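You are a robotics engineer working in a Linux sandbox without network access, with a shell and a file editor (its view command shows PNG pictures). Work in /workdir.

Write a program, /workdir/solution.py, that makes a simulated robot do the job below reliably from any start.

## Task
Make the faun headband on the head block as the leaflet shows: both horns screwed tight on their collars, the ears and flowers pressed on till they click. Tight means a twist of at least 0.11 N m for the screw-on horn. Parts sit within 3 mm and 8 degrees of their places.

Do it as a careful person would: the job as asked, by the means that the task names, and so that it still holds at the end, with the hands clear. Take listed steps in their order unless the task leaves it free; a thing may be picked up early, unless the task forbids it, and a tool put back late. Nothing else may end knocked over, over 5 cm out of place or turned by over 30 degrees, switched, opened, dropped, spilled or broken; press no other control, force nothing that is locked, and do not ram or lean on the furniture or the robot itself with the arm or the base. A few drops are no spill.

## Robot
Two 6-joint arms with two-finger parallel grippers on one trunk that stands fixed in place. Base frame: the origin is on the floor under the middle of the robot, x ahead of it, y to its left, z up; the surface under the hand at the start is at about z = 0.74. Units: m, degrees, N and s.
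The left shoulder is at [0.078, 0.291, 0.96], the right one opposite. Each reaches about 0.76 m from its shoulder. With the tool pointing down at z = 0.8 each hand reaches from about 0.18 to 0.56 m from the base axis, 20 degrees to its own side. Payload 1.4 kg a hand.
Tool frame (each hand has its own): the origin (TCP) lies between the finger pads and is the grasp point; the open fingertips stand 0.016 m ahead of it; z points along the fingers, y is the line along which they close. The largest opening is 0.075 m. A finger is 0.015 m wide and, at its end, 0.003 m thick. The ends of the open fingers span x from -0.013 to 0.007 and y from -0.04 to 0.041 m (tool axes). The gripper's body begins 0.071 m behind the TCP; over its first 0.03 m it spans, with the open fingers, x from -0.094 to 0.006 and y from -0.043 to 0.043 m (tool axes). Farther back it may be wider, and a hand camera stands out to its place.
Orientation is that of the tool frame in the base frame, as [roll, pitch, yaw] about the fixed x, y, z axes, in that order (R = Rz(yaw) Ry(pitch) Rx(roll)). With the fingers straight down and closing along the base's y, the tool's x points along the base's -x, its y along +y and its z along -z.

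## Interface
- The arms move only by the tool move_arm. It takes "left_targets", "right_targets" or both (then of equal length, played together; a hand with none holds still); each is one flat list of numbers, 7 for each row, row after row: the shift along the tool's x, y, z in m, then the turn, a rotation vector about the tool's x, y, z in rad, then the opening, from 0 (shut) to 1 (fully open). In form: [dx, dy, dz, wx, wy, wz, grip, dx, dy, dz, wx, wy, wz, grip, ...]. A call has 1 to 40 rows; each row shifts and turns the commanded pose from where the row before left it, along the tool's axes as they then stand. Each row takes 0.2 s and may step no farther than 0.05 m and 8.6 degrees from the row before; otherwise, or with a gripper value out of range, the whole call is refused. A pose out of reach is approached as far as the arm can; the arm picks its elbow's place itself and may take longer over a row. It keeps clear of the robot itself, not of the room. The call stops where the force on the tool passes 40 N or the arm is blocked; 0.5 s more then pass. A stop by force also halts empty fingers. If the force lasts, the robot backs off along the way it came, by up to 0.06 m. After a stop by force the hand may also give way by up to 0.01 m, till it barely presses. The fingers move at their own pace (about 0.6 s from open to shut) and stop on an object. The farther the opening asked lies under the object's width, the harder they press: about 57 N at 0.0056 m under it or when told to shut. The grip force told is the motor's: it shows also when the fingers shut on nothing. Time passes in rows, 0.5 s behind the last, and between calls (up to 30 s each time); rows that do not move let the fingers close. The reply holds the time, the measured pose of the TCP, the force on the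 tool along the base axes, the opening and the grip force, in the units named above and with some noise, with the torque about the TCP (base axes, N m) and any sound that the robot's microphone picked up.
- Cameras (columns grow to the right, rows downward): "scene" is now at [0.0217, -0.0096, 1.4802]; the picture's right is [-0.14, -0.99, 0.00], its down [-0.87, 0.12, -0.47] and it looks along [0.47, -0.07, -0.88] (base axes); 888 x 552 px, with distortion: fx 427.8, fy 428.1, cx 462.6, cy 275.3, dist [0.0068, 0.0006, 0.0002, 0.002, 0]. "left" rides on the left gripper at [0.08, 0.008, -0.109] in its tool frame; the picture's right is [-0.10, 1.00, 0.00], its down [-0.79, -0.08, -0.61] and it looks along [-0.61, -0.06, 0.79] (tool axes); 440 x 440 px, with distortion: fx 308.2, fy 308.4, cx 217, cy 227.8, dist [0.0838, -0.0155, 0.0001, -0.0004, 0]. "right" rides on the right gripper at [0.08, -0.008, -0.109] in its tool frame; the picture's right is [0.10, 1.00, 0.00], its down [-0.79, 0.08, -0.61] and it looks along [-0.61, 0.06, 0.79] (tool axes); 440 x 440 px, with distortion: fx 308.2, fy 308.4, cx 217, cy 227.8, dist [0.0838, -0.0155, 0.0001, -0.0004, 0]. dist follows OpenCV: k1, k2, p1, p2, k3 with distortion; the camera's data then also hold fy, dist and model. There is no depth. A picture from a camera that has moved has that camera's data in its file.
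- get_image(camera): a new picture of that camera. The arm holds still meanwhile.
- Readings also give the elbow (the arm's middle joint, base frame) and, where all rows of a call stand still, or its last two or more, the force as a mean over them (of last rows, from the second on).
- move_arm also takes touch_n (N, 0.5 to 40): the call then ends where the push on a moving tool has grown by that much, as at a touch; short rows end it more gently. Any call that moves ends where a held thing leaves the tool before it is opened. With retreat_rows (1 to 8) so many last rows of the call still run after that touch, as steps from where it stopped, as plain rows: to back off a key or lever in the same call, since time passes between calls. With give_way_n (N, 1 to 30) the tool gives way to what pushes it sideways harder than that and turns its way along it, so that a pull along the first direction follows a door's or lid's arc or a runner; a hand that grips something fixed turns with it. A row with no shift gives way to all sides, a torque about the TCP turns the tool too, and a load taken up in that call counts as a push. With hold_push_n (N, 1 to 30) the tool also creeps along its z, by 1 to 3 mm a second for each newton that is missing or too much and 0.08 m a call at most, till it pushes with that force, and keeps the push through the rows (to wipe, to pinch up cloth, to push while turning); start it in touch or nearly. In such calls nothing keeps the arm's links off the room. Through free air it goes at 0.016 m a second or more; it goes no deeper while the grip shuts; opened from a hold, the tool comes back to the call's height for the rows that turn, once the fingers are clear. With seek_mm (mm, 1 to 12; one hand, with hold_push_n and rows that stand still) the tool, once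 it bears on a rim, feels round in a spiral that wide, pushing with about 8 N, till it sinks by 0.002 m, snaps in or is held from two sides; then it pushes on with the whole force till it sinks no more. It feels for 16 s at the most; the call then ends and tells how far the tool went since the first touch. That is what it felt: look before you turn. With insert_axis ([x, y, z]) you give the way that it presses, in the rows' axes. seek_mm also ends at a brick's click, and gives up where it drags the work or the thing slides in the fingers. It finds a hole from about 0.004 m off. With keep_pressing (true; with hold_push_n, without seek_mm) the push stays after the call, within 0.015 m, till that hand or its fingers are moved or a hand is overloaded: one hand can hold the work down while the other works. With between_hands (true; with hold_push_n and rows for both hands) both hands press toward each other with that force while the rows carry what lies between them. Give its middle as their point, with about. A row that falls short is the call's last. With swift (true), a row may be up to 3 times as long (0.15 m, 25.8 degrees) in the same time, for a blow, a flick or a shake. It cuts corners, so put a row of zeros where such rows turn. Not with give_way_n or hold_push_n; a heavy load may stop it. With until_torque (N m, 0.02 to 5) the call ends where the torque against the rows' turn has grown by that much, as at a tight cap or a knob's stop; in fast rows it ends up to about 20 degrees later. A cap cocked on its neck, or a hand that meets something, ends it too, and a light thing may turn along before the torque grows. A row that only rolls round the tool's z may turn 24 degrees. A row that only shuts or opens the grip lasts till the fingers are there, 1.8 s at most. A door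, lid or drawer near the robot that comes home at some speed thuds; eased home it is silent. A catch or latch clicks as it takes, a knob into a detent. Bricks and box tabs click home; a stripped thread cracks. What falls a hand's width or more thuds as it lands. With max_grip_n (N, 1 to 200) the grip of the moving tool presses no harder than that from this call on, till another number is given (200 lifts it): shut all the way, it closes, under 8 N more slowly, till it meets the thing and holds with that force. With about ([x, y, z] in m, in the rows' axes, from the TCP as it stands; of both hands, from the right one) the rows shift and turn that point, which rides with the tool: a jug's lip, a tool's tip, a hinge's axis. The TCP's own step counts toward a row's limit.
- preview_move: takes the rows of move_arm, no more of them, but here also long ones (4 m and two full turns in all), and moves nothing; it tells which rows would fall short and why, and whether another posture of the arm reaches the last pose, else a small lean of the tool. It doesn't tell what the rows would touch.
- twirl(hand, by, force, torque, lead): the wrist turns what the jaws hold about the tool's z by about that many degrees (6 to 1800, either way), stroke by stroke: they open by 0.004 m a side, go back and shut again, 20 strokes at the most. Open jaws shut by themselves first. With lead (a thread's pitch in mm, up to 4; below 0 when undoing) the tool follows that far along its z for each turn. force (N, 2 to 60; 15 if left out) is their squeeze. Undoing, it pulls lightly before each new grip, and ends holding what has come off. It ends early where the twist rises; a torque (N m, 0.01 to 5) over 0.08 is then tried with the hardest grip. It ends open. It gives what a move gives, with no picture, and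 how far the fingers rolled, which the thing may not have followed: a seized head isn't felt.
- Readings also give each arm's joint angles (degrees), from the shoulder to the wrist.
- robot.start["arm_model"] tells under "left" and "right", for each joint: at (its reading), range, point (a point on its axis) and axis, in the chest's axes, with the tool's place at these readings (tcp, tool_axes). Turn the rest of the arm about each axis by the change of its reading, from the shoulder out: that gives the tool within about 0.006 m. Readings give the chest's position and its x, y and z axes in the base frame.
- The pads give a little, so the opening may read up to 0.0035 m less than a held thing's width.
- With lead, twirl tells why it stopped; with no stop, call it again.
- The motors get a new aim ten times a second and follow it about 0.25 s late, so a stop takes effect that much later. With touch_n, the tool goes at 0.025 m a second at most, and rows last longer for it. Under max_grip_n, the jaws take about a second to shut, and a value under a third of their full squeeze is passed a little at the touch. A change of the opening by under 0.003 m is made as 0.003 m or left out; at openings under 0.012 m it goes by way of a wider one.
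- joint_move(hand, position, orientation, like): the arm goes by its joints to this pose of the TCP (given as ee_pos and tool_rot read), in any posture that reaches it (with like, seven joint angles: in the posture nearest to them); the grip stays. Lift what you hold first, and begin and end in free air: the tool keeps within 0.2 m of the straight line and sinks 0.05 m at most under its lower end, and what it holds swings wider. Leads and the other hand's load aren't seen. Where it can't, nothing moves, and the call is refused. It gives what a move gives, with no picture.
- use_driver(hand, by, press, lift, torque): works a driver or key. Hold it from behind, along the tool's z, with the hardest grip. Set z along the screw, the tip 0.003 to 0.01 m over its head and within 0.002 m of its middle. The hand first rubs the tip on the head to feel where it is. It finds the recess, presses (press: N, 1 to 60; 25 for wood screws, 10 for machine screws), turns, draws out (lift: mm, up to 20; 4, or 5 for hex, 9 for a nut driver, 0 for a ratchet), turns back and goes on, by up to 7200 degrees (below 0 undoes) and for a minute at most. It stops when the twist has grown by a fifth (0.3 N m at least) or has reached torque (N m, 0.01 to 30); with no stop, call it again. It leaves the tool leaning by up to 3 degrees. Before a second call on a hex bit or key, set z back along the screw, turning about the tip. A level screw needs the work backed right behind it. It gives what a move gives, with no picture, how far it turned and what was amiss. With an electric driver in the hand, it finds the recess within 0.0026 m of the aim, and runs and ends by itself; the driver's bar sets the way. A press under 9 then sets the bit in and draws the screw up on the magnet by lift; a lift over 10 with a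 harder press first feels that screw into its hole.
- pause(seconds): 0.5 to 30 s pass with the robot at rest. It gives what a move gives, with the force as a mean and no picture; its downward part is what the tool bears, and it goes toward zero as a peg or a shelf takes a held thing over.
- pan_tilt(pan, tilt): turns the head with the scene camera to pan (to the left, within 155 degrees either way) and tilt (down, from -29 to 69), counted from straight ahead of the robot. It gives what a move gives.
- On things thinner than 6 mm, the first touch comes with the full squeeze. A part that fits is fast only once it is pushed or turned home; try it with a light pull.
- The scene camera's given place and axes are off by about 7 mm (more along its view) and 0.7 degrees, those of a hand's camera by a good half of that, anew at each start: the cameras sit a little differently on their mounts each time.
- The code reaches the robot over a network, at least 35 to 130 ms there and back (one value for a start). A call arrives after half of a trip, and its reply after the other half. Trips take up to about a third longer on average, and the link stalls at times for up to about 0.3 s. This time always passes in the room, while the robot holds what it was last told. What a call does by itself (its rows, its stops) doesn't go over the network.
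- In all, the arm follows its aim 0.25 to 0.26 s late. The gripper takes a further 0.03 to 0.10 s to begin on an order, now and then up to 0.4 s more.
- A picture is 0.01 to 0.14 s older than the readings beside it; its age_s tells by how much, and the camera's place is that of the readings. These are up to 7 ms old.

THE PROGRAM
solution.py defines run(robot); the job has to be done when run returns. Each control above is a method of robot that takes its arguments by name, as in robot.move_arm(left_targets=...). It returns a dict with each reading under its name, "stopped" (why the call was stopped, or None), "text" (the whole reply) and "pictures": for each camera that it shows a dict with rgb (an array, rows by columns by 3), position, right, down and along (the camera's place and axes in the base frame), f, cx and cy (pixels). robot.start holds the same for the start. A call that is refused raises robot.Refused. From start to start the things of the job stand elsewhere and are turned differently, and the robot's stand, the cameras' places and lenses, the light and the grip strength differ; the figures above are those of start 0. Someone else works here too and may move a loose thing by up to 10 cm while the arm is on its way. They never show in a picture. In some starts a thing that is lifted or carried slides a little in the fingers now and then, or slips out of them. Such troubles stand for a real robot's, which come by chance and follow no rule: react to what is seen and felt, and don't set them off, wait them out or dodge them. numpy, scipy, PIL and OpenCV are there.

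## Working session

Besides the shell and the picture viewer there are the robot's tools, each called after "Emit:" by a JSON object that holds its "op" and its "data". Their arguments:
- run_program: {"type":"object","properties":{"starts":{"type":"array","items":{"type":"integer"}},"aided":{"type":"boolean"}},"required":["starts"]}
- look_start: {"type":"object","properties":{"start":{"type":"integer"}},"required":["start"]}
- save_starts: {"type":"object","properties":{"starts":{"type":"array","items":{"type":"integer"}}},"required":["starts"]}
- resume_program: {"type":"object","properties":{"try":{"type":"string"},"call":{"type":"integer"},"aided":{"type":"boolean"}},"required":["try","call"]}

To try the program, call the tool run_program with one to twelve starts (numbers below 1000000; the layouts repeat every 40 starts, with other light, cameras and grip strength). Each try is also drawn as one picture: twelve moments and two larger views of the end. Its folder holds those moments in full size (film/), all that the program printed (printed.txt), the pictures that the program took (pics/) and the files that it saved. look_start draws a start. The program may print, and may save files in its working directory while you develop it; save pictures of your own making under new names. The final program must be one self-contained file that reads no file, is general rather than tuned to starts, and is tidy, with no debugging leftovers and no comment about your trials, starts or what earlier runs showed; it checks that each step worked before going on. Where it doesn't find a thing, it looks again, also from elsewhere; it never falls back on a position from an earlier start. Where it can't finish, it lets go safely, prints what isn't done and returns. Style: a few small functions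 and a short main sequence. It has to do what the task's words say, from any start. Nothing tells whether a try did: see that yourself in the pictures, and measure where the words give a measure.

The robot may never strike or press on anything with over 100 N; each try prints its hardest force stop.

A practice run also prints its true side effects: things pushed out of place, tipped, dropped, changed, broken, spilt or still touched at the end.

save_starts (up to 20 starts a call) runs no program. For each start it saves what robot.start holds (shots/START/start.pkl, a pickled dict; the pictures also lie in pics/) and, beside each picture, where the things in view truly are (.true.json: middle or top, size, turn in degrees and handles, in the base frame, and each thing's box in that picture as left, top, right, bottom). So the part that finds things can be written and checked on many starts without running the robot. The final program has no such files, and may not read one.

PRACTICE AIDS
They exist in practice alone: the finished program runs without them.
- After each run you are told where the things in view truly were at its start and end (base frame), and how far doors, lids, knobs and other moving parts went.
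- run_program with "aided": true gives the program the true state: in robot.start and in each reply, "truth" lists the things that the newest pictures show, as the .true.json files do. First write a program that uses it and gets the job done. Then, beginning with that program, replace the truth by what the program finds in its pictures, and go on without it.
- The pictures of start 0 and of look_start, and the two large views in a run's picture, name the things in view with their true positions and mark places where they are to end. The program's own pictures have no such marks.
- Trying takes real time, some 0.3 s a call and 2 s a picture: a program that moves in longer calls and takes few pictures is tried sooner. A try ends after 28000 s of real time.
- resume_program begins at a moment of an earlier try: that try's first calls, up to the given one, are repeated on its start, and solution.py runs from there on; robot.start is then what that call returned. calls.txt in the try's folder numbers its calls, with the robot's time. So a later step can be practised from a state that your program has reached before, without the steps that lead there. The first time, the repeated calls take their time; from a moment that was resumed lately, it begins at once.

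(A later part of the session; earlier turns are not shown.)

```bash
cd /workdir && wc -l src/*.py && cat src/12_make.py
```

```text
    95 src/01_geometry.py
    83 src/02_shape.py
    64 src/03_kin.py
   123 src/04_models.py
    89 src/05_belief.py
   238 src/06_vision.py
    72 src/06x_find.py
   238 src/07_arm.py
   163 src/08_parts.py
    85 src/09_space.py
   244 src/10_bench.py
   155 src/11_plan.py
   343 src/12_make.py
    13 src/13_run.py
  2005 total


# ---------------------------------------------------------------- handling the parts

LIGHT_GRIP, FIRM_GRIP, TURNING_GAP = 10, 48, 48


class Maker(Bench):
    def pinch(self, arm, part, tool, width, force):
        self.go(arm, part.pose @ tool @ shift(-BACK * Z), width + SPARE)
        if not self.look(arm.camera).shows(part) and part.parent is self.board:
            raise Trouble('it is not where it was')
        arm.settle(part.pose @ tool @ shift(-BACK * Z), PAD, 4, 4, 2)
        arm.line(part.pose @ tool @ shift(-3 * Z))
        self.look(arm.camera)
        arm.settle(part.pose @ tool, PAD, (1, 1, 0.7), 2, 5)
        arm.fingers(0, force)
        if not max(width - 7, 1) < arm.opening < width + 5:
            self.let_go(arm, width)
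            raise Trouble('the fingers missed it')

    def grab(self, part):
        """Takes a part from the table or from the other hand."""
        (arm, tool, width), giver = Planner(self, part).first_grasp(), part.parent
        self.pinch(arm, part, tool, width, part.kind.squeeze)
        part.ride_on(arm)
        part.state = shift(-Y * apply(part.state @ tool, PAD)) @ part.state
        part.loosen(3, 1)
        if giver is arm.other:
            self.let_go(giver)
            arm.line(arm.pose @ shift(-BACK * Z))
            self.park(giver)
        else:
            self.lift(arm, part)
        self.check_hold(arm, part)

    def lift(self, arm, part):
        """Lifts a part, away from the table's edge where there is room for that."""
        inward = np.clip(-BOARD_HALF[0] - apply(inverse(self.board.pose), part.centre)[0], 0, LIFT) * X
        raised = shift(LIFT * Z) @ arm.pose
        roomy = self.space(arm, part).clearance(arm, posture(arm.base, shift(inward) @ raised)[None], arm.opening)[0] > 7
        arm.line(shift(inward * roomy) @ raised)

    def let_go(self, arm, width=None):
        arm.fingers((width or arm.opening + 1.5) + SPARE)
        arm.line(arm.pose @ shift(-BACK * Z))

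    def check_hold(self, arm, part):
        if arm.opening < 1:
            raise Trouble('it slipped out of the fingers')
        part.slide()
        self.look(arm.camera)

    def carry(self, arm, part):
        """Takes a held part to its seat, or to where it is gripped anew."""
        try:
            *_, end, where = Planner(self, part).plan(keep=True)[0]
        except Trouble:
            end, where = Planner(self, part).refuge(), 'table'
        if where == 'seat':
            self.set_on(arm, part, end)
        elif where == 'table':
            self.set_down(arm, part, end)
        else:
            self.go(arm, end @ inverse(part.state))
            self.check_hold(arm, part)
            self.peer(part.centre, [arm.camera.pose[:3, 3]], subject=part, busy=[arm.q])
            self.grab(part)

    def set_down(self, arm, part, place):
        self.go(arm, shift(LIFT * Z) @ place @ inverse(part.state))
        self.check_hold(arm, part)
        arm.line(shift(-Z) @ place @ inverse(part.state), 0.15)
        part.ride_on(self.board)
        part.loosen(6, 2)
        part.tried.append(arm.pose)
        self.let_go(arm)

    def set_on(self, arm, part, seat):
        arm.heard = ''
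        self.lower(arm, part, seat)
        if part.shape is HORN:
            self.first_turn(arm, part)
        elif part.kind.top and part.kind.turns:
            self.press(arm, part, 10 * Z, (14, 19))
        part.done = arm.clicked and bool(part.kind.top)
        part.ride_on(part.host)
        self.let_go(arm)
        part.done |= self.is_home(part) and not part.kind.proud

    def lower(self, arm, part, seat):
        """Lowers the held part onto its pin while the other hand watches."""
        def above(rise):
            return part.host.pose @ shift(rise * Z) @ seat @ inverse(part.state)
        self.go(arm, above(part.stem + 15))
        self.check_hold(arm, part)
        tip = apply(part.host.pose @ seat, CROWN + 25 * Z if part is self.band else part.stem * Z)
        later = posture(arm.base, np.array([above(0), above(0) @ shift(-BACK * Z)]))
        self.peer(tip, [arm.camera.pose[:3, 3]], subject=part, busy=[arm.q, *later])
        for attempt, aside in enumerate((0, -1.2, 1.2, 0, -2, 2)):
            arm.line(above(part.stem + 4), 0.15)
            for _ in range(3):
                self.look_with_both()
                before = arm.q
                if arm.settle(shift(aside * X) @ above(part.stem + 2), part.state[:3, 3]) and before is arm.q:
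                    break
            if part.kind.top or attempt and part is not self.band:
                arm.push(part.state[:3, 3], 3 * self.footward(part, part.stem * Z), 56, -6.5 * Z, 2.3)
            if not part.kind.top:
                arm.line(above(part.kind.proud - 1), 0.08)
            if self.has_gone_on(part):
                return
            if part.kind.top and part.offset[2, 3] < part.stem - 1 and np.linalg.norm(part.offset[:2, 3]) < 6.5:
                arm.push(part.state[:3, 3], 3 * self.footward(part, part.stem * Z), 20, -np.r_[part.offset[:2, 3], 2], 1.5)
                if self.has_gone_on(part):
                    return
            arm.line(shift(6 * Z) @ arm.pose, 0.15)
            self.jostle()
        raise Trouble('it does not go onto its pin')

    def has_gone_on(self, part):
        self.jostle()
        part.loosen(2, 1)
        self.look_with_both()
        return part.on_pin

    def footward(self, part, point):
        """The way from a point over a seat to the band's feet. Pushed along it, the band stays upright."""
        at = apply(self.band.offset @ part.seat, point)
        return self.head.pose[:3, :3] @ unit(at.clip((-8, -70, 0), (8, 70, 0)) - at)

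    def press(self, arm, part, point, forces):
        """Pushes harder and harder till there is a click. A light stirring before each push rights a part that has caught."""
        own, way = apply(inverse(arm.pose) @ part.pose, point), self.footward(part, point)
        for force in forces:
            with suppress(Trouble):
                aside = (apply(part.host.pose @ part.seat, point) - apply(arm.pose, own)).clip(-3, 3) * (1, 1, 0)
                if not arm.clicked:
                    arm.push(own, 3 * way, 20, aside - 3 * Z, 2 if force == forces[0] else 3)
                if not arm.clicked:
                    arm.push(own, force * way)

    def poke(self, part):
        """Presses a part home with the shut fingertips."""
        arm, tool, _ = Planner(self, part, part.kind.unhindered(touches(part.kind.top * Z))).touch()
        arm.heard = ''
        self.go(arm, part.pose @ shift(10 * Z) @ tool @ shift(-15 * Z), 0)
        self.look(arm.camera)
        arm.line(part.pose @ shift(3 * Z) @ tool)
        self.look(arm.camera)
        arm.settle(part.pose @ shift(2 * Z) @ tool, PAD, 1, 3, 5)
        arm.line(part.pose @ shift(-1.5 * Z) @ tool, 0.08)
        self.press(arm, part, part.kind.top * Z, (14, 21, 30))
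        part.done, part.pokes = arm.clicked, part.pokes + 1
        arm.line(part.pose @ shift(10 * Z) @ tool @ shift(-15 * Z))
        self.is_home(part)
        if not part.done:
            raise Trouble('it does not click')

    def upright(self, horn):
        """A horn's seat as it is when the band stands straight."""
        return self.band.pose @ turn(Y, -np.degrees(to_twist(self.band.offset)[1])) @ horn.seat

    def first_turn(self, arm, horn):
        """Starts the thread, so that the horn stays on when the fingers open."""
        self.park(arm.other)
        swings = np.array([turn(horn.pose[:3, 2], -degrees, horn.pose[:3, 3]) @ arm.pose for degrees in range(5, 91, 5)])
        free = np.minimum.accumulate(self.within_reach(arm, swings, self.space(arm, horn), 3))
        if free[0]:
            arm.follow(posture(arm.base, swings[free]), 0.6, -2 * Z)

    def within_reach(self, arm, tools, space, slack):
        """At which tool poses there is room for the hand to open and to draw back."""
        there, back = posture(arm.base, np.array([tools, tools @ shift(-BACK * Z)]))
        gaps = np.minimum(space.clearance(arm, there, TURNING_GAP), space.clearance(arm, back, TURNING_GAP))
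        return (arm.slack(there) > slack) & (arm.slack(back) > 0) & (gaps > 3)

    def arc(self, horn):
        """The arm and the tool poses, in the seat's frame, of the longest swing round a horn."""
        space, arcs = self.space(horn, *self.arms), []
        for arm, tilt in itertools.product(self.arms, (78, 84, 90)):
            tools = np.array([shift(19 * Z) @ downward(yaw, tilt) @ shift(-PAD) for yaw in range(130, -131, -5)])
            free = self.within_reach(arm, self.upright(horn) @ tools, space, 7)
            arcs += [(arm, tools[run[free[run]]]) for run in np.split(np.arange(len(tools)), np.flatnonzero(~free))]
        arm, tools = max(arcs, key=lambda arc: len(arc[1]))
        if len(tools) < 6:
            raise Trouble('there is no room to turn it')
        return arm, tools

    def straddle(self, arm, horn, tool):
        self.go(arm, self.band.pose @ horn.seat @ tool @ shift(-BACK * Z), TURNING_GAP)
        self.look(arm.camera)
        arm.line(self.band.pose @ horn.seat @ tool)
        self.look(arm.camera)

    def withstands(self, arm, horn, twist):
        """Turns a firmly held horn on, degree by degree. Tells whether it stood up to that twist, in N m."""
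        start, (axis, at), before = arm.pose, horn.pose[:3, 2:].T, 0
        for degrees in range(1, 16):
            arm.follow([posture(arm.base, turn(axis, -degrees, at) @ start)], 0.3, -Z)
            if before + arm.torque[2] >= 2 * twist:
                return True
            before = arm.torque[2]
        return False

    def stroke(self, arm, horn, tools, twist=0):
        """Swings a horn on with a light grip, or tries it with a twist. Tells whether it has proved tight."""
        arm.settle(self.band.pose @ horn.seat @ tools[0], PAD, 1.2, 2, 3)
        arm.fingers(0, FIRM_GRIP if twist else LIGHT_GRIP)
        if abs(arm.opening - 30) > 6:
            self.let_go(arm, TURNING_GAP - SPARE)
            self.is_home(horn)
            raise Trouble('the fingers missed it')
        path, start = posture(arm.base, self.upright(horn) @ tools), arm.pose
        if not twist:
            arm.follow(path[1:], 0.8, -3 * Z)
        elif self.withstands(arm, horn, twist):
            arm.send([arm.command(arm.q)])
            return True
        degrees = yaw_of(arm.pose @ inverse(start) @ turn(Z, 150)) - 150
        horn.state = horn.state @ turn(Z, degrees) @ shift(degrees / 360 * Z)
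        horn.loosen((0.3, 0.3, 8), (0.2, 0.2, 0.3), np.zeros(3))
        self.jostle()
        arm.fingers(TURNING_GAP)
        arm.follow(path[np.linalg.norm(path - arm.q, axis=1).argmin()::-1])
        return False

    def has_arrived(self, arm, horn):
        """Looks how far a horn has stayed behind the fingers, and whether it now stands as it is to end."""
        view, followed = View(self.picture(arm.camera), arm.camera), horn.state

        def share(lag):
            horn.state = followed @ turn(Z, lag)
            return view.fit(horn, self.solids(horn), NEVER) or 0
        low = horn.offset[2, 3] < 3.5
        shares = {lag: share(lag) - lag / 5000 for lag in (0, 20, 40, -yaw_of(horn.offset) % 360 * low)}
        if max(shares.values()) < 0.7:
            shares |= {lag: share(lag) - 0.1 for lag in range(60, 350, 25)}
        horn.state = followed @ turn(Z, max(shares, key=shares.get))
        self.study(view)
        return low and abs(yaw_of(horn.offset)) < 22

    def screw(self, horn):
        """Turns a horn down its thread, a millimetre a turn. The last swings end just past where it may get tight."""
        (arm, tools), stays, tight = self.arc(horn), 0, False
        self.straddle(arm, horn, tools[0])
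        for _ in range(600 // len(tools) + 8):
            enough = int((yaw_of(horn.offset) + 25) % 360 + 30) // 5 if horn.offset[2, 3] < 2.5 else None
            self.stroke(arm, horn, tools[:enough])
            stays = stays + 1 if self.has_arrived(arm, horn) else 0
            if tight := stays > 0 and self.stroke(arm, horn, tools, max(0.34 - 0.04 * stays, 0.2)):
                horn.put(self.band, self.band.pose @ horn.seat, (0.5, 0.5, 8), (0.3, 0.3, 1))
                break
        self.let_go(arm, TURNING_GAP - SPARE)
        horn.done = self.is_home(horn) and tight
        if not horn.done:
            raise Trouble('it does not get tight')

    def is_home(self, part):
        """Looks how a part sits, now that the hand is off it; in doubt, from other sides too."""
        part.loosen(2, 1.5)
        self.jostle()
        views = self.look_with_both()
        while len(views) < 4 and not (part.on_pin and any(view.shows(part) for view in views)):
            views.append(self.peer(part.centre, [view.eye for view in views], subject=part))
        if not part.done and not any(view.shows(part) for view in views):
            part.found = 0
        return bool(part.found and part.on_pin and part.offset[2, 3] < 2.5)

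    def straighten(self):
        """Sets the band upright in its rests, by a horn."""
        band = self.band
        for horn in [part for part in self.parts if part.shape is HORN] * 3:
            self.peer(band.centre, [self.peer(band.centre, subject=band).eye], subject=band)
            if np.linalg.norm(apply(band.offset, CROWN) - CROWN) < 2.5:
                return
            try:
                arm, tool, width = Planner(self, horn).touch()
                self.pinch(arm, horn, tool, width, LIGHT_GRIP)
                target = self.upright(horn) @ horn.offset @ tool
                arm.line(target, 0.1)
                arm.settle(target, PAD, tries=4)
                band.state = band.seat
                band.loosen((0.5, 3, 1), 0.5, np.zeros(3))
                self.let_go(arm)
            except Trouble:
                self.recover()
        raise Trouble('the headband does not stand straight')

    def advance(self, part):
        """Does the next thing that a part needs."""
        if not part.found:
            self.search(part)
        elif part.parent in self.arms:
            self.carry(part.parent, part)
        elif part.on_pin and part.kind.proud and part.pokes < 3:
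            (self.poke if part.kind.top else self.screw)(part)
        else:
            part.pokes = 0
            if part.parent is self.board:
                self.inspect(part)
            self.grab(part)

    def recover(self):
        """Draws the hands out of tight places and notes what they have lost."""
        for arm in self.arms:
            part = self.held(arm)
            if part and arm.opening < 1:
                part.ride_on(self.board)
                part.found, part = 0, None
            with suppress(Trouble):
                if part and part.on_pin:
                    part.ride_on(part.host)
                    self.let_go(arm)
                elif part:
                    arm.line(shift(LIFT * Z) @ arm.pose)
                elif self.space(arm).clearance(arm, arm.q[None], arm.opening)[0] < 8:
                    self.let_go(arm)
        self.jostle()

    def fit_on(self, part):
        setbacks = 0
        for _ in range(50):
            if part.done:
                return
            try:
                self.advance(part)
            except Trouble as trouble:
                print(f'{part.name}: {trouble}')
                part.tried += [arm.pose for arm in self.arms]
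                self.recover()
                setbacks += 1
                if setbacks > 11:
                    break
        raise Trouble(f'the {part.name} could not be fitted')

    def clear_away(self):
        """Sets down what the hands still hold and takes them out of the way."""
        for arm in self.arms:
            with suppress(Trouble):
                if part := self.held(arm):
                    self.set_down(arm, part, Planner(self, part).refuge())
                self.park(arm)
```

```bash
cd /workdir && cat src/13_run.py && cat devtail.py | head -150
```

```text
def run(robot):
    maker = Maker(robot)
    try:
        maker.survey()
        for part in maker.parts:
            maker.fit_on(part)
        maker.straighten()
        print('The faun headband is made.')
    except Trouble as trouble:
        print(f'Not finished: {trouble}. Still to fit:', ', '.join(part.name for part in maker.parts if not part.done) or 'nothing')
    maker.clear_away()


# ================================================================ development only
import pickle as _pk, time as _time, os as _os, traceback as _tb, zlib as _zl
np.set_printoptions(precision=2, suppress=True, linewidth=200)
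class DEV: t=0; calls=0; pics=0; log=None; rec=None; bench=None; t0=_time.time(); truth=None; out='.'
def say(*a):
    if DEV.log is None: DEV.log=open(DEV.out+'/log.txt','w')
    print(f'[{DEV.t:6.1f} c{DEV.calls}]',*[round(float(x),2) if isinstance(x,(float,np.floating)) else x for x in a],file=DEV.log,flush=True)
def nm(x): return getattr(x,'name','board' if x.shape is BOARD else 'head')
class Cap(BaseException): pass
DEV.cap=125
class Spy:
    def __init__(s,robot): s.r=robot; s.start=robot.start; s.Refused=robot.Refused; DEV.rec=open('rec.pkl','wb'); _pk.dump(robot.start,DEV.rec)
    def __getattr__(s,name):
        def f(**kw):
            DEV.calls+=1
            if _time.time()-DEV.t0>DEV.cap*60: say('TIMECAP'); raise Cap()
            try: r=getattr(s.r,name)(**kw)
            except s.Refused as e: say('REFUSED',name,e); _pk.dump((name,kw,str(e)),DEV.rec); raise
            DEV.t=r.get('t',DEV.t); DEV.last=r if name!='get_image' else getattr(DEV,'last',None); _pk.dump((name,kw,{k:v for k,v in r.items() if k not in('pictures','truth')}),DEV.rec); DEV.rec.flush()
            if name=='get_image': DEV.pics+=1; DEV.truth=r.get('truth')
            else:
                odd=[l for l in r['text'].splitlines() if not l.startswith(('t:','left_','right_','chest','head pan','right joints allow','left joints allow','stops so far'))]
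                if odd or r['stopped']: say('  TEXT',name,r['stopped'],odd)
            return r
        return f
def overlay(b,v,sc=2):
    im=cv2.resize((255*(v.rgb[:,:,::-1]/255)**0.75).astype(np.uint8),None,fx=sc,fy=sc,interpolation=cv2.INTER_CUBIC)
    for t in [b.board,b.head,b.leaflet,*b.arms,*[p for p in b.parts if p.found]]:
        _,uv,n,ln,*_=v.outline(t.shape,t.pose,b.solids(t)); sh=getattr(v,'shares',{}).get(t,1)
        for p,nn,l in zip(uv,n,ln):
            d=nn[::-1]*[1,-1]*min(l,4)/4
            cv2.line(im,tuple(((p-d+.5)*sc*16-8).astype(int)),tuple(((p+d+.5)*sc*16-8).astype(int)),(255,255,0) if sh is None or sh>=.4 else (0,0,255),1,cv2.LINE_AA,4)
    return np.ascontiguousarray(im if v.camera is b.scene else im[::-1,::-1])
def snap(b,v,tag=''):
    cv2.imwrite(f'{DEV.out}/o{DEV.pics:03d}{tag}.jpg',overlay(b,v),[1,85])
def wrap(cls,name,after=None,before=None):
    old=getattr(cls,name)
    def new(s,*a,**k):
        m=before(s,*a,**k) if before else None
        r=old(s,*a,**k)
        try: after and after(s,r,m,*a,**k)
        except Exception as e: say('DEVERROR',name,repr(e))
        return r
    setattr(cls,name,new)
def tw(T): t=to_twist(T); return np.r_[np.degrees(t[:3]),t[3:]].round(1)
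def _look(s,v,m,*a,**k):
    cam=v.camera
    say(f' pic{DEV.pics}',cam.name,'fix',tw(inverse(m)@inverse(s.board.pose)@(cam.parent or cam).pose),' '.join(f'{nm(t).replace("left ","L").replace("right ","R")}:{x:.2f}' for t,x in v.shares.items() if x is not None)); snap(s,v)
    whole=v.paint(s.solids()); got={}
    for t,x in v.shares.items():
        if (x or 0)>0.65:
            own=v.paint([(t.shape,t.pose)])
            for c in set(t.shape.colours)-{'none'}:
                px=(v.tones-cam.tint)[(cv2.erode(np.uint8((own==NUMBER[c])&(whole==own)),np.ones((3,3)))>0)&(v.valid>0)]
                if len(px)>8: got[str(c)]=px[np.random.default_rng(0).integers(len(px),size=40)]
    _pk.dump((cam.name,got),open(DEV.out+'/tones.pkl','ab'))
wrap(Bench,'study',_look,lambda s,v:inverse(s.board.pose)@(v.camera.parent or v.camera).pose)
wrap(Bench,'adopt',lambda s,r,m,fs:say(' adopt',[(p.name,*p.centre.round().tolist(),round(angle(p.pose[:3,2],Z))) for p in m if p.found],'missing',[p.name for p in m if not p.found],'top',max([f.score for f in fs],default=0)),lambda s,fs:[p for p in s.parts if not p.found])
wrap(Bench,'find_parts',lambda s,r,m,v:snap(s,v,'f'))
def _settle(s,r,m,T,point=(0,0,0),*a,**k): say('  settle',s.name,r,DEV.calls-m,apply(T,point)-apply(s.pose,point),tw(T@inverse(s.pose))[:3])
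wrap(Arm,'settle',_settle,lambda *a,**k:DEV.calls)
def dump(b):
    fr=b.belief.frames; skip=('belief','robot','shape','kind','other','camera','span','host')
    return b.belief.cov,[{**{k:(fr.index(v) if k=='parent' and v else v) for k,v in f.__dict__.items() if k not in skip}} for f in fr]
def save(b,tag):
    _pk.dump(dump(b),open(f'{DEV.out}/ck{DEV.calls}.pkl','wb')); say('CHECKPOINT',tag)
def _picture(s,pic,m,cam):
    _pk.dump((*dump(s),cam.name,{**pic,'rgb':cv2.imencode('.jpg',pic['rgb'],[1,97,7,0x111111])[1]},DEV.truth),open(f'{DEV.out}/lk{DEV.pics}.pkl','wb'))
wrap(Bench,'picture',_picture)
def restore(b,path):
    b.belief.cov,ds,*more=_pk.load(open(path,'rb')); fr=b.belief.frames
    for f,d in zip(fr,ds):
        f.__dict__.update({k:v for k,v in d.items() if k not in("stem","lag_weight","lag_sum")}); f.parent=None if d['parent'] is None else fr[d['parent']]
    for a in b.arms: a.shape=hand_shape(round(a.opening*4)/4)
    for p in b.parts: p.tried=p.__dict__.pop('mishaps',p.tried)
    for p in b.parts: p.shape=p.kind.shape
    nouns=[p.noun for p in b.parts]; b.parts.sort(key=lambda p:(nouns.index(p.noun),-p.seat[1,3]))
    if more:
        DEV.truth=more[2]; cam=[c for c in (b.scene,*[a.camera for a in b.arms]) if c.name==more[0]][0]
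        return View({**more[1],'rgb':cv2.imdecode(more[1]['rgb'],1)},cam)
NAMES={'headband':'vine headband','collar':'moss collar','horn':'screw-on horn','left ear':'left faun ear','right ear':'right faun ear','pink rose':'pink rose','daisy':'white daisy','sunflower':'yellow sunflower','red rose':'red rose'}
def tname(p): return [v for k,v in NAMES.items() if p.name.endswith(k)][0]
def resumed(robot,run,call):
    import glob
    d=sorted(glob.glob('/workdir/runs/%s*'%run),key=len)[0]
    class R: pass
    r=R(); r.start=_pk.load(open(d+'/rec.pkl','rb')); r.Refused=robot.Refused
    s=Spy(r); s.r=robot; b=Maker(s); restore(b,f'{d}/ck{call}.pkl'); DEV.calls=call; return b
def off(p): T=p.offset; return np.r_[np.degrees(T[:2,2]),yaw_of(T),T[:3,3]].round(1)
wrap(Arm,'fingers',lambda s,r,m,*a,**k:a[0]==0 and say('  fingers',s.name,a,'->',s.opening,DEV.last[s.name+'_finger_force']))
wrap(Planner,'plan',lambda s,r,m,*a,**k:say('PLAN',s.part.name,' | '.join(f'{l.arm.name} w{s.grasps.widths[l.grasp]} {s.grasps.tools[l.grasp][:3,2]} {l.where}' for l in r),round(yaw_of(r[-1].end))))
def _state(tag): return lambda s,r,m,*a,**k:say(tag,[p for p in a if isinstance(p,Part)][0].name,r,off([p for p in a if isinstance(p,Part)][0]),'band',off(s.band),'head',tw(s.head.state)[2:5])
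for _n in('lower','is_home','has_arrived','press'): wrap(Maker,_n,_state(_n.upper()))
wrap(Maker,'pinch',None,lambda s,a,p,tool,*x:setattr(DEV,'tool',tool))
wrap(Maker,'grab',lambda s,r,m,p:say('GRABBED',p.name,p.parent.name,tw(DEV.tool@p.state)))
wrap(Planner,'touch',lambda s,r,m:say('TOUCH',s.part.name,r[0].name,r[2],r[1][:3,1:3].T.ravel()))
wrap(Maker,'survey',lambda s,r,m:save(s,'survey')); wrap(Maker,'fit_on',lambda s,r,m,p:save(s,p.name+' cpu %d min %d'%(_time.process_time(),(_time.time()-DEV.t0)/60)))
wrap(Maker,'straighten',lambda s,r,m:say('STRAIGHT',off(s.band),[off(p)[5] for p in s.parts]))
wrap(Maker,'look_with_both',lambda s,r,m:[say('   off',off(p)) for p in s.parts if p.parent in s.arms])

def _push(s,*a,**k): DEV.pushing=True; return s.pose
def _pushed(s,r,m,pt,f,*a,**k): DEV.pushing=False; say('  pushed',f,apply(s.pose,pt)-apply(m,pt),tw(s.pose@inverse(m))[:3],s.heard)
wrap(Arm,'push',_pushed,_push); DEV.pushing=False
wrap(Arm,'send',lambda s,r,m,*a,**k:DEV.pushing and say('   force',DEV.last[s.name+'_ft_force']))
def _w0(s,*a): DEV.tq=[]; return a[0].pose
def _w1(s,r,m,a,h,t): say('TWIST',t,r,DEV.tq,tw(inverse(m)@a.pose),a.opening); DEV.tq=None
DEV.tq=None; wrap(Maker,'withstands',_w1,_w0); wrap(Arm,'follow',lambda s,r,m,*a,**k:DEV.tq is not None and DEV.tq.append(s.torque[2]))
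DEV.sh=[]; wrap(View,'fit',lambda s,r,m,t,o,least=0:least==NEVER and t.shape is HORN and DEV.sh.append('%d:%.2f'%(yaw_of(t.offset),r or 0)))
wrap(Maker,'has_arrived',lambda *a:(say('   horn as',*DEV.sh),DEV.sh.clear()))
_print=print
def print(*a,**k):
    if 'file' in k: return _print(*a,**k)
    say('PRINT',*a,[f.name for f in _tb.extract_tb(__import__('sys').exc_info()[2]) if f.name!='new'][2:]); _print(*a)
```

```bash
cd /workdir && cat src/07_arm.py src/08_parts.py; cat t4.py mk.sh
```

```text
# ---------------------------------------------------------------- one arm

FULL_OPENING, PAD, PALM = 75.0, np.array([0.5, 0, 7.0]), np.array([-11, 0, -96.0])
STIFFNESS = 1000 * np.array([68, 68, 68, 9, 9, 9.0])
# How far a joint lags its command: friction, friction under load, sag under load, local friction, local rest.
LAG = np.radians([(0.48, 0.31, 0.36, 0.62, 0.75, 0.8), (0, 0.72, 0.55, 0.4, 0.3, 0), [-0.12] * 6, [0] * 6, [0] * 6]).T
LAG_DOUBT = np.diag(np.radians([0.13, 0.15, 0.12, 0.1, 0.14]) ** 2)
# How far a joint may be off its reading: constant, two waves, flex under load, two kinds of play, local rest.
SKEW = np.radians(np.outer([2.2, 1.5, 1.5, 0.6, 0.2, 0.1, 0.13], np.ones(6)))
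USUAL = np.radians([0, 35, 90, 30, 0, 0])
OUT_OF_REACH = 'out of reach'
JOINT_SETS = np.array(list(itertools.product((0, 1), repeat=6)))


class Arm(Frame):
    """An arm as a frame at its tool. Joint angles are true ones; only `read` and `aim` are the motors'."""

    def __init__(self, robot, belief, side):
        self.robot, self.name, self.sign = robot, side, 1 if side == 'left' else -1
        joints = robot.start['arm_model'][side]['point']
        self.base = 1000 * (np.r_[joints[0][:2], joints[1][2]] + robot.start['chest position'])
        super().__init__(belief, None, np.zeros(SKEW.shape), np.diag(SKEW.ravel() ** 2))
        self.other, self.heading, self.grip, self.heard = None, np.zeros(6), 1.0, ''
        self.lag, self.lag_doubt = LAG, LAG_DOUBT
        self.read = self.angles(robot.start)
        self.take_readings(robot.start)
        self.aim, self.aim_known = chain(self.base, self.read)[0], False
        self.camera = Camera(belief, self, inverse(self.aim) @ camera_pose(robot.start['pictures'][side]), spread(0.3, 3), side)

    def angles(self, reply):
        """The joint readings, refined by the finer reading of the tool's position."""
        flip = -self.sign
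        q = np.radians(np.delete(reply[self.name + '_joint angles'], 2) - (0, 0, 0, 0, 90, 0)) * (flip, 1, 1, 1, flip, flip)
        at = chain(self.base, q)[0][:3, 3]
        J = jacobian(self.base, q, at)[3:]
        return q + J.T @ np.linalg.solve(J @ J.T + 150 ** 2 * np.eye(3), 1000 * np.array(reply[self.name + '_ee_pos']) - at)

    def take_readings(self, reply):
        before, self.read = self.read, self.angles(reply)
        travel = np.degrees(self.read - before)
        self.heading = np.clip(self.heading + travel * 8, -1, 1)
        self.opening, self.torque = 1000 * max(reply[self.name + '_width'], 0), reply[self.name + '_wrist_torque']
        self.shape = hand_shape(round(self.opening * 4) / 4)
        kept = np.ones(SKEW.shape)
        kept[-1] = np.exp(-np.linalg.norm(travel) / 25)
        self.state, fading = self.state * kept, np.r_[1, 1, 1, kept[-1, :2]]
        self.lag, self.lag_doubt = self.lag * fading, LAG_DOUBT + (self.lag_doubt - LAG_DOUBT) * np.outer(fading, fading)
        slope = np.eye(kept.size, len(self.belief.cov), self.span.start) * kept.reshape(-1, 1)
        self.belief.restate(self.span, slope, np.diag((SKEW ** 2 * (1 - kept ** 2)).ravel()))
        self.terms = self.skew_terms(self.read, self.heading)
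        self.correct(self.state, np.zeros(SKEW.size))

    def skew_terms(self, read, heading):
        loads, away = load(self.base, read), read - USUAL
        borne = np.tanh(loads / 0.1)
        return np.array([np.ones(6), np.sin(away), np.cos(away) - 1, loads, borne, heading * (1 - abs(borne)), np.ones(6)])

    def correct(self, state, step):
        self.state = state + step.reshape(SKEW.shape)
        self.q = self.read + (self.state * self.terms).sum(0)
        self.tool, self.joints, _ = chain(self.base, self.q)

    @property
    def pose(self):
        return self.tool

    @property
    def clicked(self):
        return 'snap' in self.heard or 'click' in self.heard

    def slope(self):
        J = np.kron(np.eye(2), self.tool[:3, :3].T) @ jacobian(self.base, self.q, self.tool[:3, 3])
        slope = np.zeros((6, len(self.belief.cov)))
        slope[:, self.span] = (J[:, None] * self.terms).reshape(6, -1)
        return slope

    def links(self, q):
        across, joints = spin(2, q[0])[:, 1], chain(self.base, q)[1]
        return [(shape, pose(np.c_[np.cross(across, unit(b - a)), across, unit(b - a)], a))
                for shape, a, b in zip(LINKS, joints[1:], joints[2:])]

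    def solids(self, postures):
        return [solid for q in postures for solid in [(self.shape, chain(self.base, q)[0]), *self.links(q)]]

    def lag_terms(self, read, heading):
        loads = load(self.base, read)
        return np.array([heading, heading * abs(loads), loads, heading, np.ones(6)]).T

    def learn_lag(self, aim, heading, degrees):
        """Takes in how far the joints that were led on have stayed behind their aim, as known within so many degrees."""
        terms = self.lag_terms(self.read, heading) * (abs(heading[:, None]) > 0.95)
        miss, doubt = aim - self.read - (self.lag * terms).sum(1), self.lag_doubt + LAG_DOUBT * (0, 0, 0, 0.1, 0.1)
        shared = (doubt * terms[:, None]).sum(2)
        gain = shared / ((shared * terms).sum(1) + np.radians(degrees) ** 2 + (miss / 5) ** 2)[:, None]
        self.lag, self.lag_doubt = self.lag + gain * miss[:, None], doubt - gain[..., None] * shared[:, None]

    def command(self, q, heading=np.zeros(6), effort=0):
        """The aim that takes joints which move in these directions to q, and has them exert these torques there."""
        read = q
        for _ in range(3):
            read = q - (self.state * self.skew_terms(read, np.where(heading, heading, self.heading))).sum(0)
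        return read + (self.lag * self.lag_terms(read, heading)).sum(1) + effort / STIFFNESS

    def effort(self, q, point, force):
        """The joint torques for a force at a point of the tool."""
        return jacobian(self.base, q, apply(chain(self.base, q)[0], point))[3:].T @ force

    def call(self, control, **arguments):
        reply = control(**arguments)
        self.heard += ' '.join(line for line in reply['text'].lower().splitlines() if line.startswith('heard'))
        for arm in (self, self.other):
            arm.take_readings(reply)
        return reply

    def take_aim(self):
        """Commands the present pose, since steps from a command that is not quite known go astray."""
        here = chain(self.base, self.read)[0]
        with suppress(self.robot.Refused):
            self.call(self.robot.joint_move, hand=self.name, position=(here[:3, 3] / 1000).tolist(),
                      orientation=Rotation.from_matrix(here[:3, :3]).as_euler('xyz', degrees=True).tolist())
            self.aim, self.aim_known = here, True

    def play(self, rows, **options):
        """Plays rows, and tells what cut them short, if anything."""
        reply = self.call(self.robot.move_arm, **{self.name + '_targets': np.ravel(rows).tolist()}, **options)
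        hitch = reply['stopped'] or OUT_OF_REACH * (OUT_OF_REACH in reply['text'])
        for arm in (self, self.other) if hitch else ():
            arm.aim, arm.aim_known = chain(arm.base, arm.read)[0], False
            arm.take_aim()
        return hitch

    def send(self, aims):
        rows = []
        for aim in aims:
            last = posture(self.base, self.aim)
            jump = to_twist(inverse(self.aim) @ chain(self.base, aim)[0])
            count = int(max(np.linalg.norm(jump[:3]) / 0.14, np.linalg.norm(jump[3:]) / 45)) + 1
            for T in chain(self.base, np.linspace(last, aim, count + 1)[1:])[0]:
                step, self.aim = to_twist(inverse(self.aim) @ T), T
                rows.append([*step[3:] / 1000, *step[:3], self.grip])
        for k in range(0, len(rows), 40):
            hitch = self.play(rows[k:k + 40])
            if hitch == OUT_OF_REACH:
                return
            if hitch:
                raise Trouble(f'the {self.name} arm was {hitch}')

    def leading(self, steps, point, forces):
        """The aims that lead each joint by its friction through these postures, and the directions at the end."""
        headings = np.tanh(np.degrees(np.diff(steps, axis=0)) / 0.03)
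        return [self.command(q, way, self.effort(q, point, force)) for q, way, force in zip(steps[1:], headings, forces)], headings[-1]

    def follow(self, path, pace=1.0, force=np.zeros(3)):
        """Moves through these postures with soft start and stop."""
        path = np.vstack([self.q, path])
        tools = chain(self.base, path)[0]
        jumps = [to_twist(inverse(a) @ b) for a, b in zip(tools, tools[1:])]
        done = np.cumsum([0] + [max(np.linalg.norm(j[:3]) / 0.12, np.linalg.norm(j[3:]) / 35, 1e-6) / pace for j in jumps])
        speed = np.convolve(np.ones(int(done[-1]) + 1), np.ones(3))
        marks = np.r_[0, np.cumsum(speed)] * done[-1] / speed.sum()
        steps = np.array([np.interp(marks, done, joint) for joint in path.T]).T
        aims, heading = self.leading(steps, PAD, itertools.repeat(force))
        self.send([*aims, aims[-1], self.command(path[-1])])
        if not force.any():
            self.learn_lag(aims[-1], heading, 0.13)

    def line(self, target, pace=0.3):
        """Moves the tool straight to a pose."""
        if not self.aim_known:
            self.take_aim()
        way = to_twist(inverse(self.pose) @ target)
        path = posture(self.base, np.array([self.pose @ from_twist(way * share) for share in np.linspace(0.2, 1, 5)]))
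        if self.slack(path).min() < -8:
            raise Trouble(f'the {self.name} arm cannot reach that far')
        self.follow(path, pace)

    def reading(self, q):
        """Roughly what the motors read in a posture."""
        return q - self.state[0] - self.state[1] * np.sin(q - USUAL) - self.state[2] * (np.cos(q - USUAL) - 1)

    def slack(self, q):
        """Degrees left to the nearest joint limit; below zero the posture is out of reach."""
        read = self.reading(q)
        return np.degrees(np.minimum(read - LIMITS[:, 0], LIMITS[:, 1] - read).min(-1))

    def spine(self, q):
        """Points along the arm, from its foot to the middle of the hand, where the robot itself takes them to be."""
        tools, joints, _ = chain(self.base, self.reading(q))
        limbs = [np.linspace(joints[:, k], joints[:, k + 1], 6, axis=1) for k in (1, 2)]
        return np.concatenate([joints[:, :1] - 50 * Z, *limbs, joints[:, 4:], apply(tools, [PALM])], 1)

    def room(self, q, opening):
        """How far the robot takes the hand to be from its stand and from its own upper arm."""
        balls = apply(chain(self.base, self.reading(q))[0], hand_balls(opening))
        far = np.linalg.norm(balls - balls.clip(STAND.points[0], STAND.points[-1]), axis=-1)
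        bulky = HAND_BALLS[:, 4] == 0
        far[:, bulky] = np.minimum(far[:, bulky], distances(balls[:, bulky], self.spine(q)[:, :7]).min(-1) - 42)
        return (far - HAND_BALLS[:, 3]).min(-1)

    def settle(self, target, point, mm=(0.6, 0.6, 1.2), degrees=1.8, tries=6):
        """Nudges as few joints as possible against their friction till a point of the tool is in its place."""
        scale = 1 / np.sqrt(np.diag(spread(degrees, mm)))
        for _ in range(tries):
            at = apply(self.pose, point)
            miss = scale * np.r_[to_twist(target @ inverse(self.pose))[:3], apply(target, point) - at]
            if abs(miss).max() < 1:
                return True
            J = scale[:, None] * jacobian(self.base, self.q, at) * JOINT_SETS[:, None]
            moves = np.linalg.solve(J.mT @ J + 300 * np.eye(6), J.mT @ miss[:, None])
            left = (((J @ moves)[..., 0] - miss) ** 2).sum(1) + (J ** 2).sum((1, 2)) * np.radians(0.1) ** 2
            move, before = moves[1:][left[1:].argmin(), :, 0], self.read
            heading = np.sign(move)
            push = self.command(self.q + move, heading)
            self.send([push] * 3 + [self.command(self.q + move)])
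            stuck = (self.read - before) * heading < np.minimum(0.3 * abs(move), 0.001)
            self.learn_lag(push + np.radians(0.2) * heading * stuck, heading, 0.07)
        return False

    def push(self, point, force, rows=8, travel=np.zeros(3), stir=0):
        """Builds up a force at a point of the tool through the joints' springs, and lets go again.

        Meanwhile the tool may travel a little and stir along a rosette, so that a hole finds its pin; then the force comes late.
        """
        shares, count = np.r_[np.linspace(0, 1, rows), 1][:, None], np.arange(rows + 1)
        rosette = spin(2, 0.17 * count)[..., 0] * np.sin(0.8 * count)[:, None]
        shifts = shares * travel + stir * rosette * (4 * shares * (1 - shares)) ** 0.5
        steps = posture(self.base, np.array([shift(by) @ self.pose for by in shifts]))
        self.send(self.leading(steps, point, force * shares[1:] ** (6 if stir else 2.5))[0])
        effort = self.effort(self.q, point, force)
        q = np.linspace(steps[-1], self.q - 0.12 * effort / STIFFNESS, 4)
        self.send([self.command(q[k], effort=effort * (3 - k) / 3) for k in (1, 2, 3)])

    def fingers(self, opening, force=40):
        before, self.grip = self.grip, float(np.clip(opening / FULL_OPENING, 0, 1))
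        if self.grip != before:
            self.play([0.0] * 6 + [self.grip], max_grip_n=force)


# ---------------------------------------------------------------- the parts and how they may be held

LIFT, BACK, SPARE = 25, 30, 11
NEVER = np.inf
Grasps = namedtuple('Grasps', 'tools widths risks fitting')


def pinches(at, closings, width, risk=0.0, fitting=0.0):
    """Tool poses in a part's frame that pinch it at a point, coming from all sides, with the cost of using them."""
    found = []
    for y in unit(closings):
        z = unit(np.cross(y, np.cross(y, Z if abs(y[2]) < 0.99 else X)))
        for degrees in range(0, 360, 15):
            T = pose(np.c_[np.cross(y, z), y, z], at) @ turn(Y, degrees) @ shift(-PAD)
            found.append((T, width, risk, fitting))
    return found


def touches(at):
    """Tool poses that rest the lowest corner of the shut fingertips on a point."""
    tips = box((-4.9, -2.4, 12.6), (7.1, 2.4, 12.6))
    for yaw, tilt, roll in itertools.product(range(0, 360, 15), (15, 30, 45, 55), range(-90, 91, 30)):
        T = downward(yaw, tilt, roll)
        corners = apply(T, tips)
        yield shift(at - corners[corners[:, 2] < corners[:, 2].min() + 0.5].mean(0)) @ T, 0, tilt / 10, 0


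def all_round(step):
    return spin(2, np.radians(range(0, 360, step)))[..., 0]


class Kind:
    """What parts of one sort share. `downs` are the directions that may face the table, the usual ones first."""

    def __init__(self, shape, downs, grasps, turns=False, squeeze=30, steady=1, proud=0.0, top=None):
        self.shape, self.downs, self.steady, self.blunders = shape, unit(downs), steady, []
        self.turns, self.squeeze, self.proud, self.top = turns, squeeze, proud, top
        self.grasps = self.unhindered(grasps)

    def unhindered(self, grasps):
        """The grasps in whose way the part itself does not stand."""
        grasps, tree = Grasps(*map(np.array, zip(*grasps))), cKDTree(self.shape.skin)
        for back, spare, least in ((0, 3, -1), (15, SPARE, 1.5), (BACK, SPARE, 1.5)):
            balls = apply(grasps.tools, hand_balls(grasps.widths + spare * (grasps.widths > 0)) - back * Z)
            free = (tree.query(balls, distance_upper_bound=50)[0] - HAND_BALLS[:, 3]).min(1) > least
            grasps = Grasps(*(column[free] for column in grasps))
        return grasps

    @cached_property
    def askew(self):
        """Slanted and shallow grasps, for a part that lies awkwardly."""
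        skews = [(shift(PAD - back * Z) @ from_twist([*np.radians([x, 0, z]), 0, 0, 0]) @ shift(-PAD), x, (z / 10) ** 2 + back / 2)
                 for x, z in lattice((26, 39), 13) for back in (0, 3.5) if np.hypot(x, z) < 40]
        return self.unhindered((tool @ skew, width, risk + more + (slant * width / 130) ** 2, 0)
                               for tool, width, risk, _ in zip(*self.grasps) for skew, slant, more in skews)

    @cached_property
    def crowding(self):
        """For each two grasps, the cost of two hands using them at once."""
        balls, radii = np.float32(apply(self.grasps.tools, hand_balls(self.grasps.widths + SPARE / 2))), np.float32(HAND_BALLS[:, 3])
        pads, palms = apply(self.grasps.tools, PAD), apply(self.grasps.tools, PALM)
        opposed = np.tril((distances(pads, pads) > 8) & (distances(palms, palms) > 160))
        gaps, squares = np.zeros((len(balls), len(balls))), (balls ** 2).sum(-1)
        for k, own in enumerate(balls):
            facing = np.flatnonzero(opposed[k])
            far = np.sqrt((squares[facing, :, None] + squares[k] - 2 * balls[facing] @ own.T).clip(0))
            gaps[k, facing] = gaps[facing, k] = ((far - radii).min(2) - radii).min(1)
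        return np.where(gaps > 2, 16 / gaps.clip(2), NEVER)

    def resembles(self, other):
        return self.top == other.top if self.top else self is other

    def blunders_near(self, T):
        """How often a closer look has shown no such part at this place."""
        return sum(np.linalg.norm(apply(T, self.shape.centre) - at) < 15 for at in self.blunders)

    def lying(self, down, at, step=15):
        """Poses in which the part rests with its middle over a point of a surface."""
        T = pose(Rotation.align_vectors([-Z], [down])[0].as_matrix()) @ shift(-self.shape.centre)
        T = shift(-Z * apply(T, self.shape.points)[:, 2].min()) @ T
        yaws = [0] if self.turns and abs(down[2]) > 0.99 else range(0, 360, step)
        return [shift(at) @ turn(Z, yaw) @ T for yaw in yaws]


def tilted(*degrees):
    return [(np.sin(a), 0, -np.cos(a)) for a in np.radians(degrees)]


def band_kind():
    grasps = [g for at in (STUD, STUD * MIRROR) for g in pinches(at + 10 * Z, all_round(20), 6)]
    return Kind(BAND, tilted(0, 90, -68), grasps, squeeze=57)


def horn_kind():
    waist = all_round(30) @ spin(1, np.radians(22)).T
    grasps = pinches(14 * Z, all_round(15), 32) + pinches((6.5, 0, 40), waist, 25, 3, NEVER)
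    return Kind(HORN, [-Z, *(all_round(45) + 0.18 * Z)], grasps, proud=THREAD)


def ear_kind(side):
    middle, across = apply(LEAF, 25 * Z) * (1, side, 1), LEAF[:3, 1] * (1, side, 1)
    grasps = pinches(11 * Z, [X, -X], 17) + pinches(middle, [X, -X], 11, 1, 4)
    for high in (0, 2 * X, -2 * X, 4 * X, -4 * X):
        risk = np.linalg.norm(high) ** 2 / 5
        grasps += pinches(high + middle, [across, -across], 37, risk, 4)
        grasps += pinches(high + 11 * Z - side * 1.5 * Y, [Z, -Z], 22, risk / 2, NEVER)
    return Kind(ear_shape(side), [(x, 0.12 * side, 0) for x in (-1, 1)], grasps, steady=2, proud=2, top=22.1)


def flower_kind(colour, bloom, heart=None):
    grasps = pinches(19 * Z, all_round(15), 27) + pinches(4 * Z, all_round(30), 13, 1, NEVER)
    return Kind(flower_shape(bloom, colour, heart), tilted(0, 63, 90, 137, 180), grasps, turns=True, proud=2, top=bloom[-1][1])


class Part(Frame):
    """A part, and its seat in the frame of what it is fitted to.

    `stem` is the height of the pin that it goes on, `found` tells how surely it has been made out,
    `down` is the side that it was found lying on, and `tried` lists tool poses that are better not used again.
    """

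    def __init__(self, host, noun, kind, seat, stem):
        super().__init__(host.belief, None, np.eye(4), spread(0, 0), kind.shape)
        self.host, self.noun, self.kind, self.seat, self.stem = host, noun, kind, shift(seat), stem
        self.found, self.down, self.tried, self.pokes, self.done = 0, -Z, [], 0, False

    @property
    def name(self):
        return ('', 'left ', 'right ')[int(np.sign(self.seat[1, 3]))] + self.noun

    @property
    def offset(self):
        return inverse(self.host.pose @ self.seat) @ self.pose

    @property
    def on_pin(self):
        axis, at = self.offset[:3, 2:].T
        return np.linalg.norm(at[:2]) < 2.5 and at[2] < (self.stem + self.kind.proud) / 2 and angle(axis, Z) < 8

    def overlaps(self, shape, T):
        mine, its = apply(self.pose, [self.shape.centre, *self.shape.centres]), apply(T, [shape.centre, *shape.centres])
        return distances(mine, its).min() < 11

    def slide(self, times=1):
        """Allows for the part having slid between the fingers."""
        self.loosen(times * np.array([2, 6, 2]), times * np.array([2, 0.5, 2]), apply(inverse(self.state), PAD))


def kit(head):
    """The parts in the order of the leaflet."""
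    rim = [g for risk, z in enumerate((7.5, 9, 10.5)) for g in pinches(z * Z, all_round(15), 40, risk ** 2)]
    collar, horn = Kind(COLLAR, tilted(0, 22), rim, turns=True), horn_kind()
    pink, daisy = flower_kind('pink', ROSE), flower_kind('white', DAISY, 'gold')
    band, steps = Part(head, 'headband', band_kind(), REST * Z, 30), []
    for noun, kinds, seat, stem in [('collar', [collar] * 2, STUD, 19.5), ('horn', [horn] * 2, STUD + COLLAR_THICK * Z, 9.4),
                                    ('ear', [ear_kind(1), ear_kind(-1)], EAR_PEG, 11),
                                    ('pink rose', [pink] * 2, VINE[2], 8.2), ('daisy', [daisy] * 2, VINE[1], 8.2)]:
        steps += [(noun, kinds[0], seat, stem), (noun, kinds[1], seat * MIRROR, stem)]
    steps += [('sunflower', flower_kind('yellow', DAISY, 'root'), CROWN, 8.2),
              ('red rose', flower_kind('red', ROSE), VINE[0], 8.2)]
    return [band] + [Part(band, *step) for step in steps]
_run=run; _fit=Maker.fit_on
def _fit_on(s,p):
    try: _fit(s,p)
    except Exception as e:
        print('FAILED',repr(e)); say(_tb.format_exc()[-400:] if not isinstance(e,Trouble) else ''); s.recover(); s.clear_away()
        if p is s.band: raise
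Maker.fit_on=_fit_on
def run(robot):
    try: _run(Spy(robot))
    except Cap: _print('TIMECAP')
    except Exception: say(_tb.format_exc()); _print(_tb.format_exc()[-100:])
cd /workdir; cat src/*.py devtail.py $1 > solution.py
```

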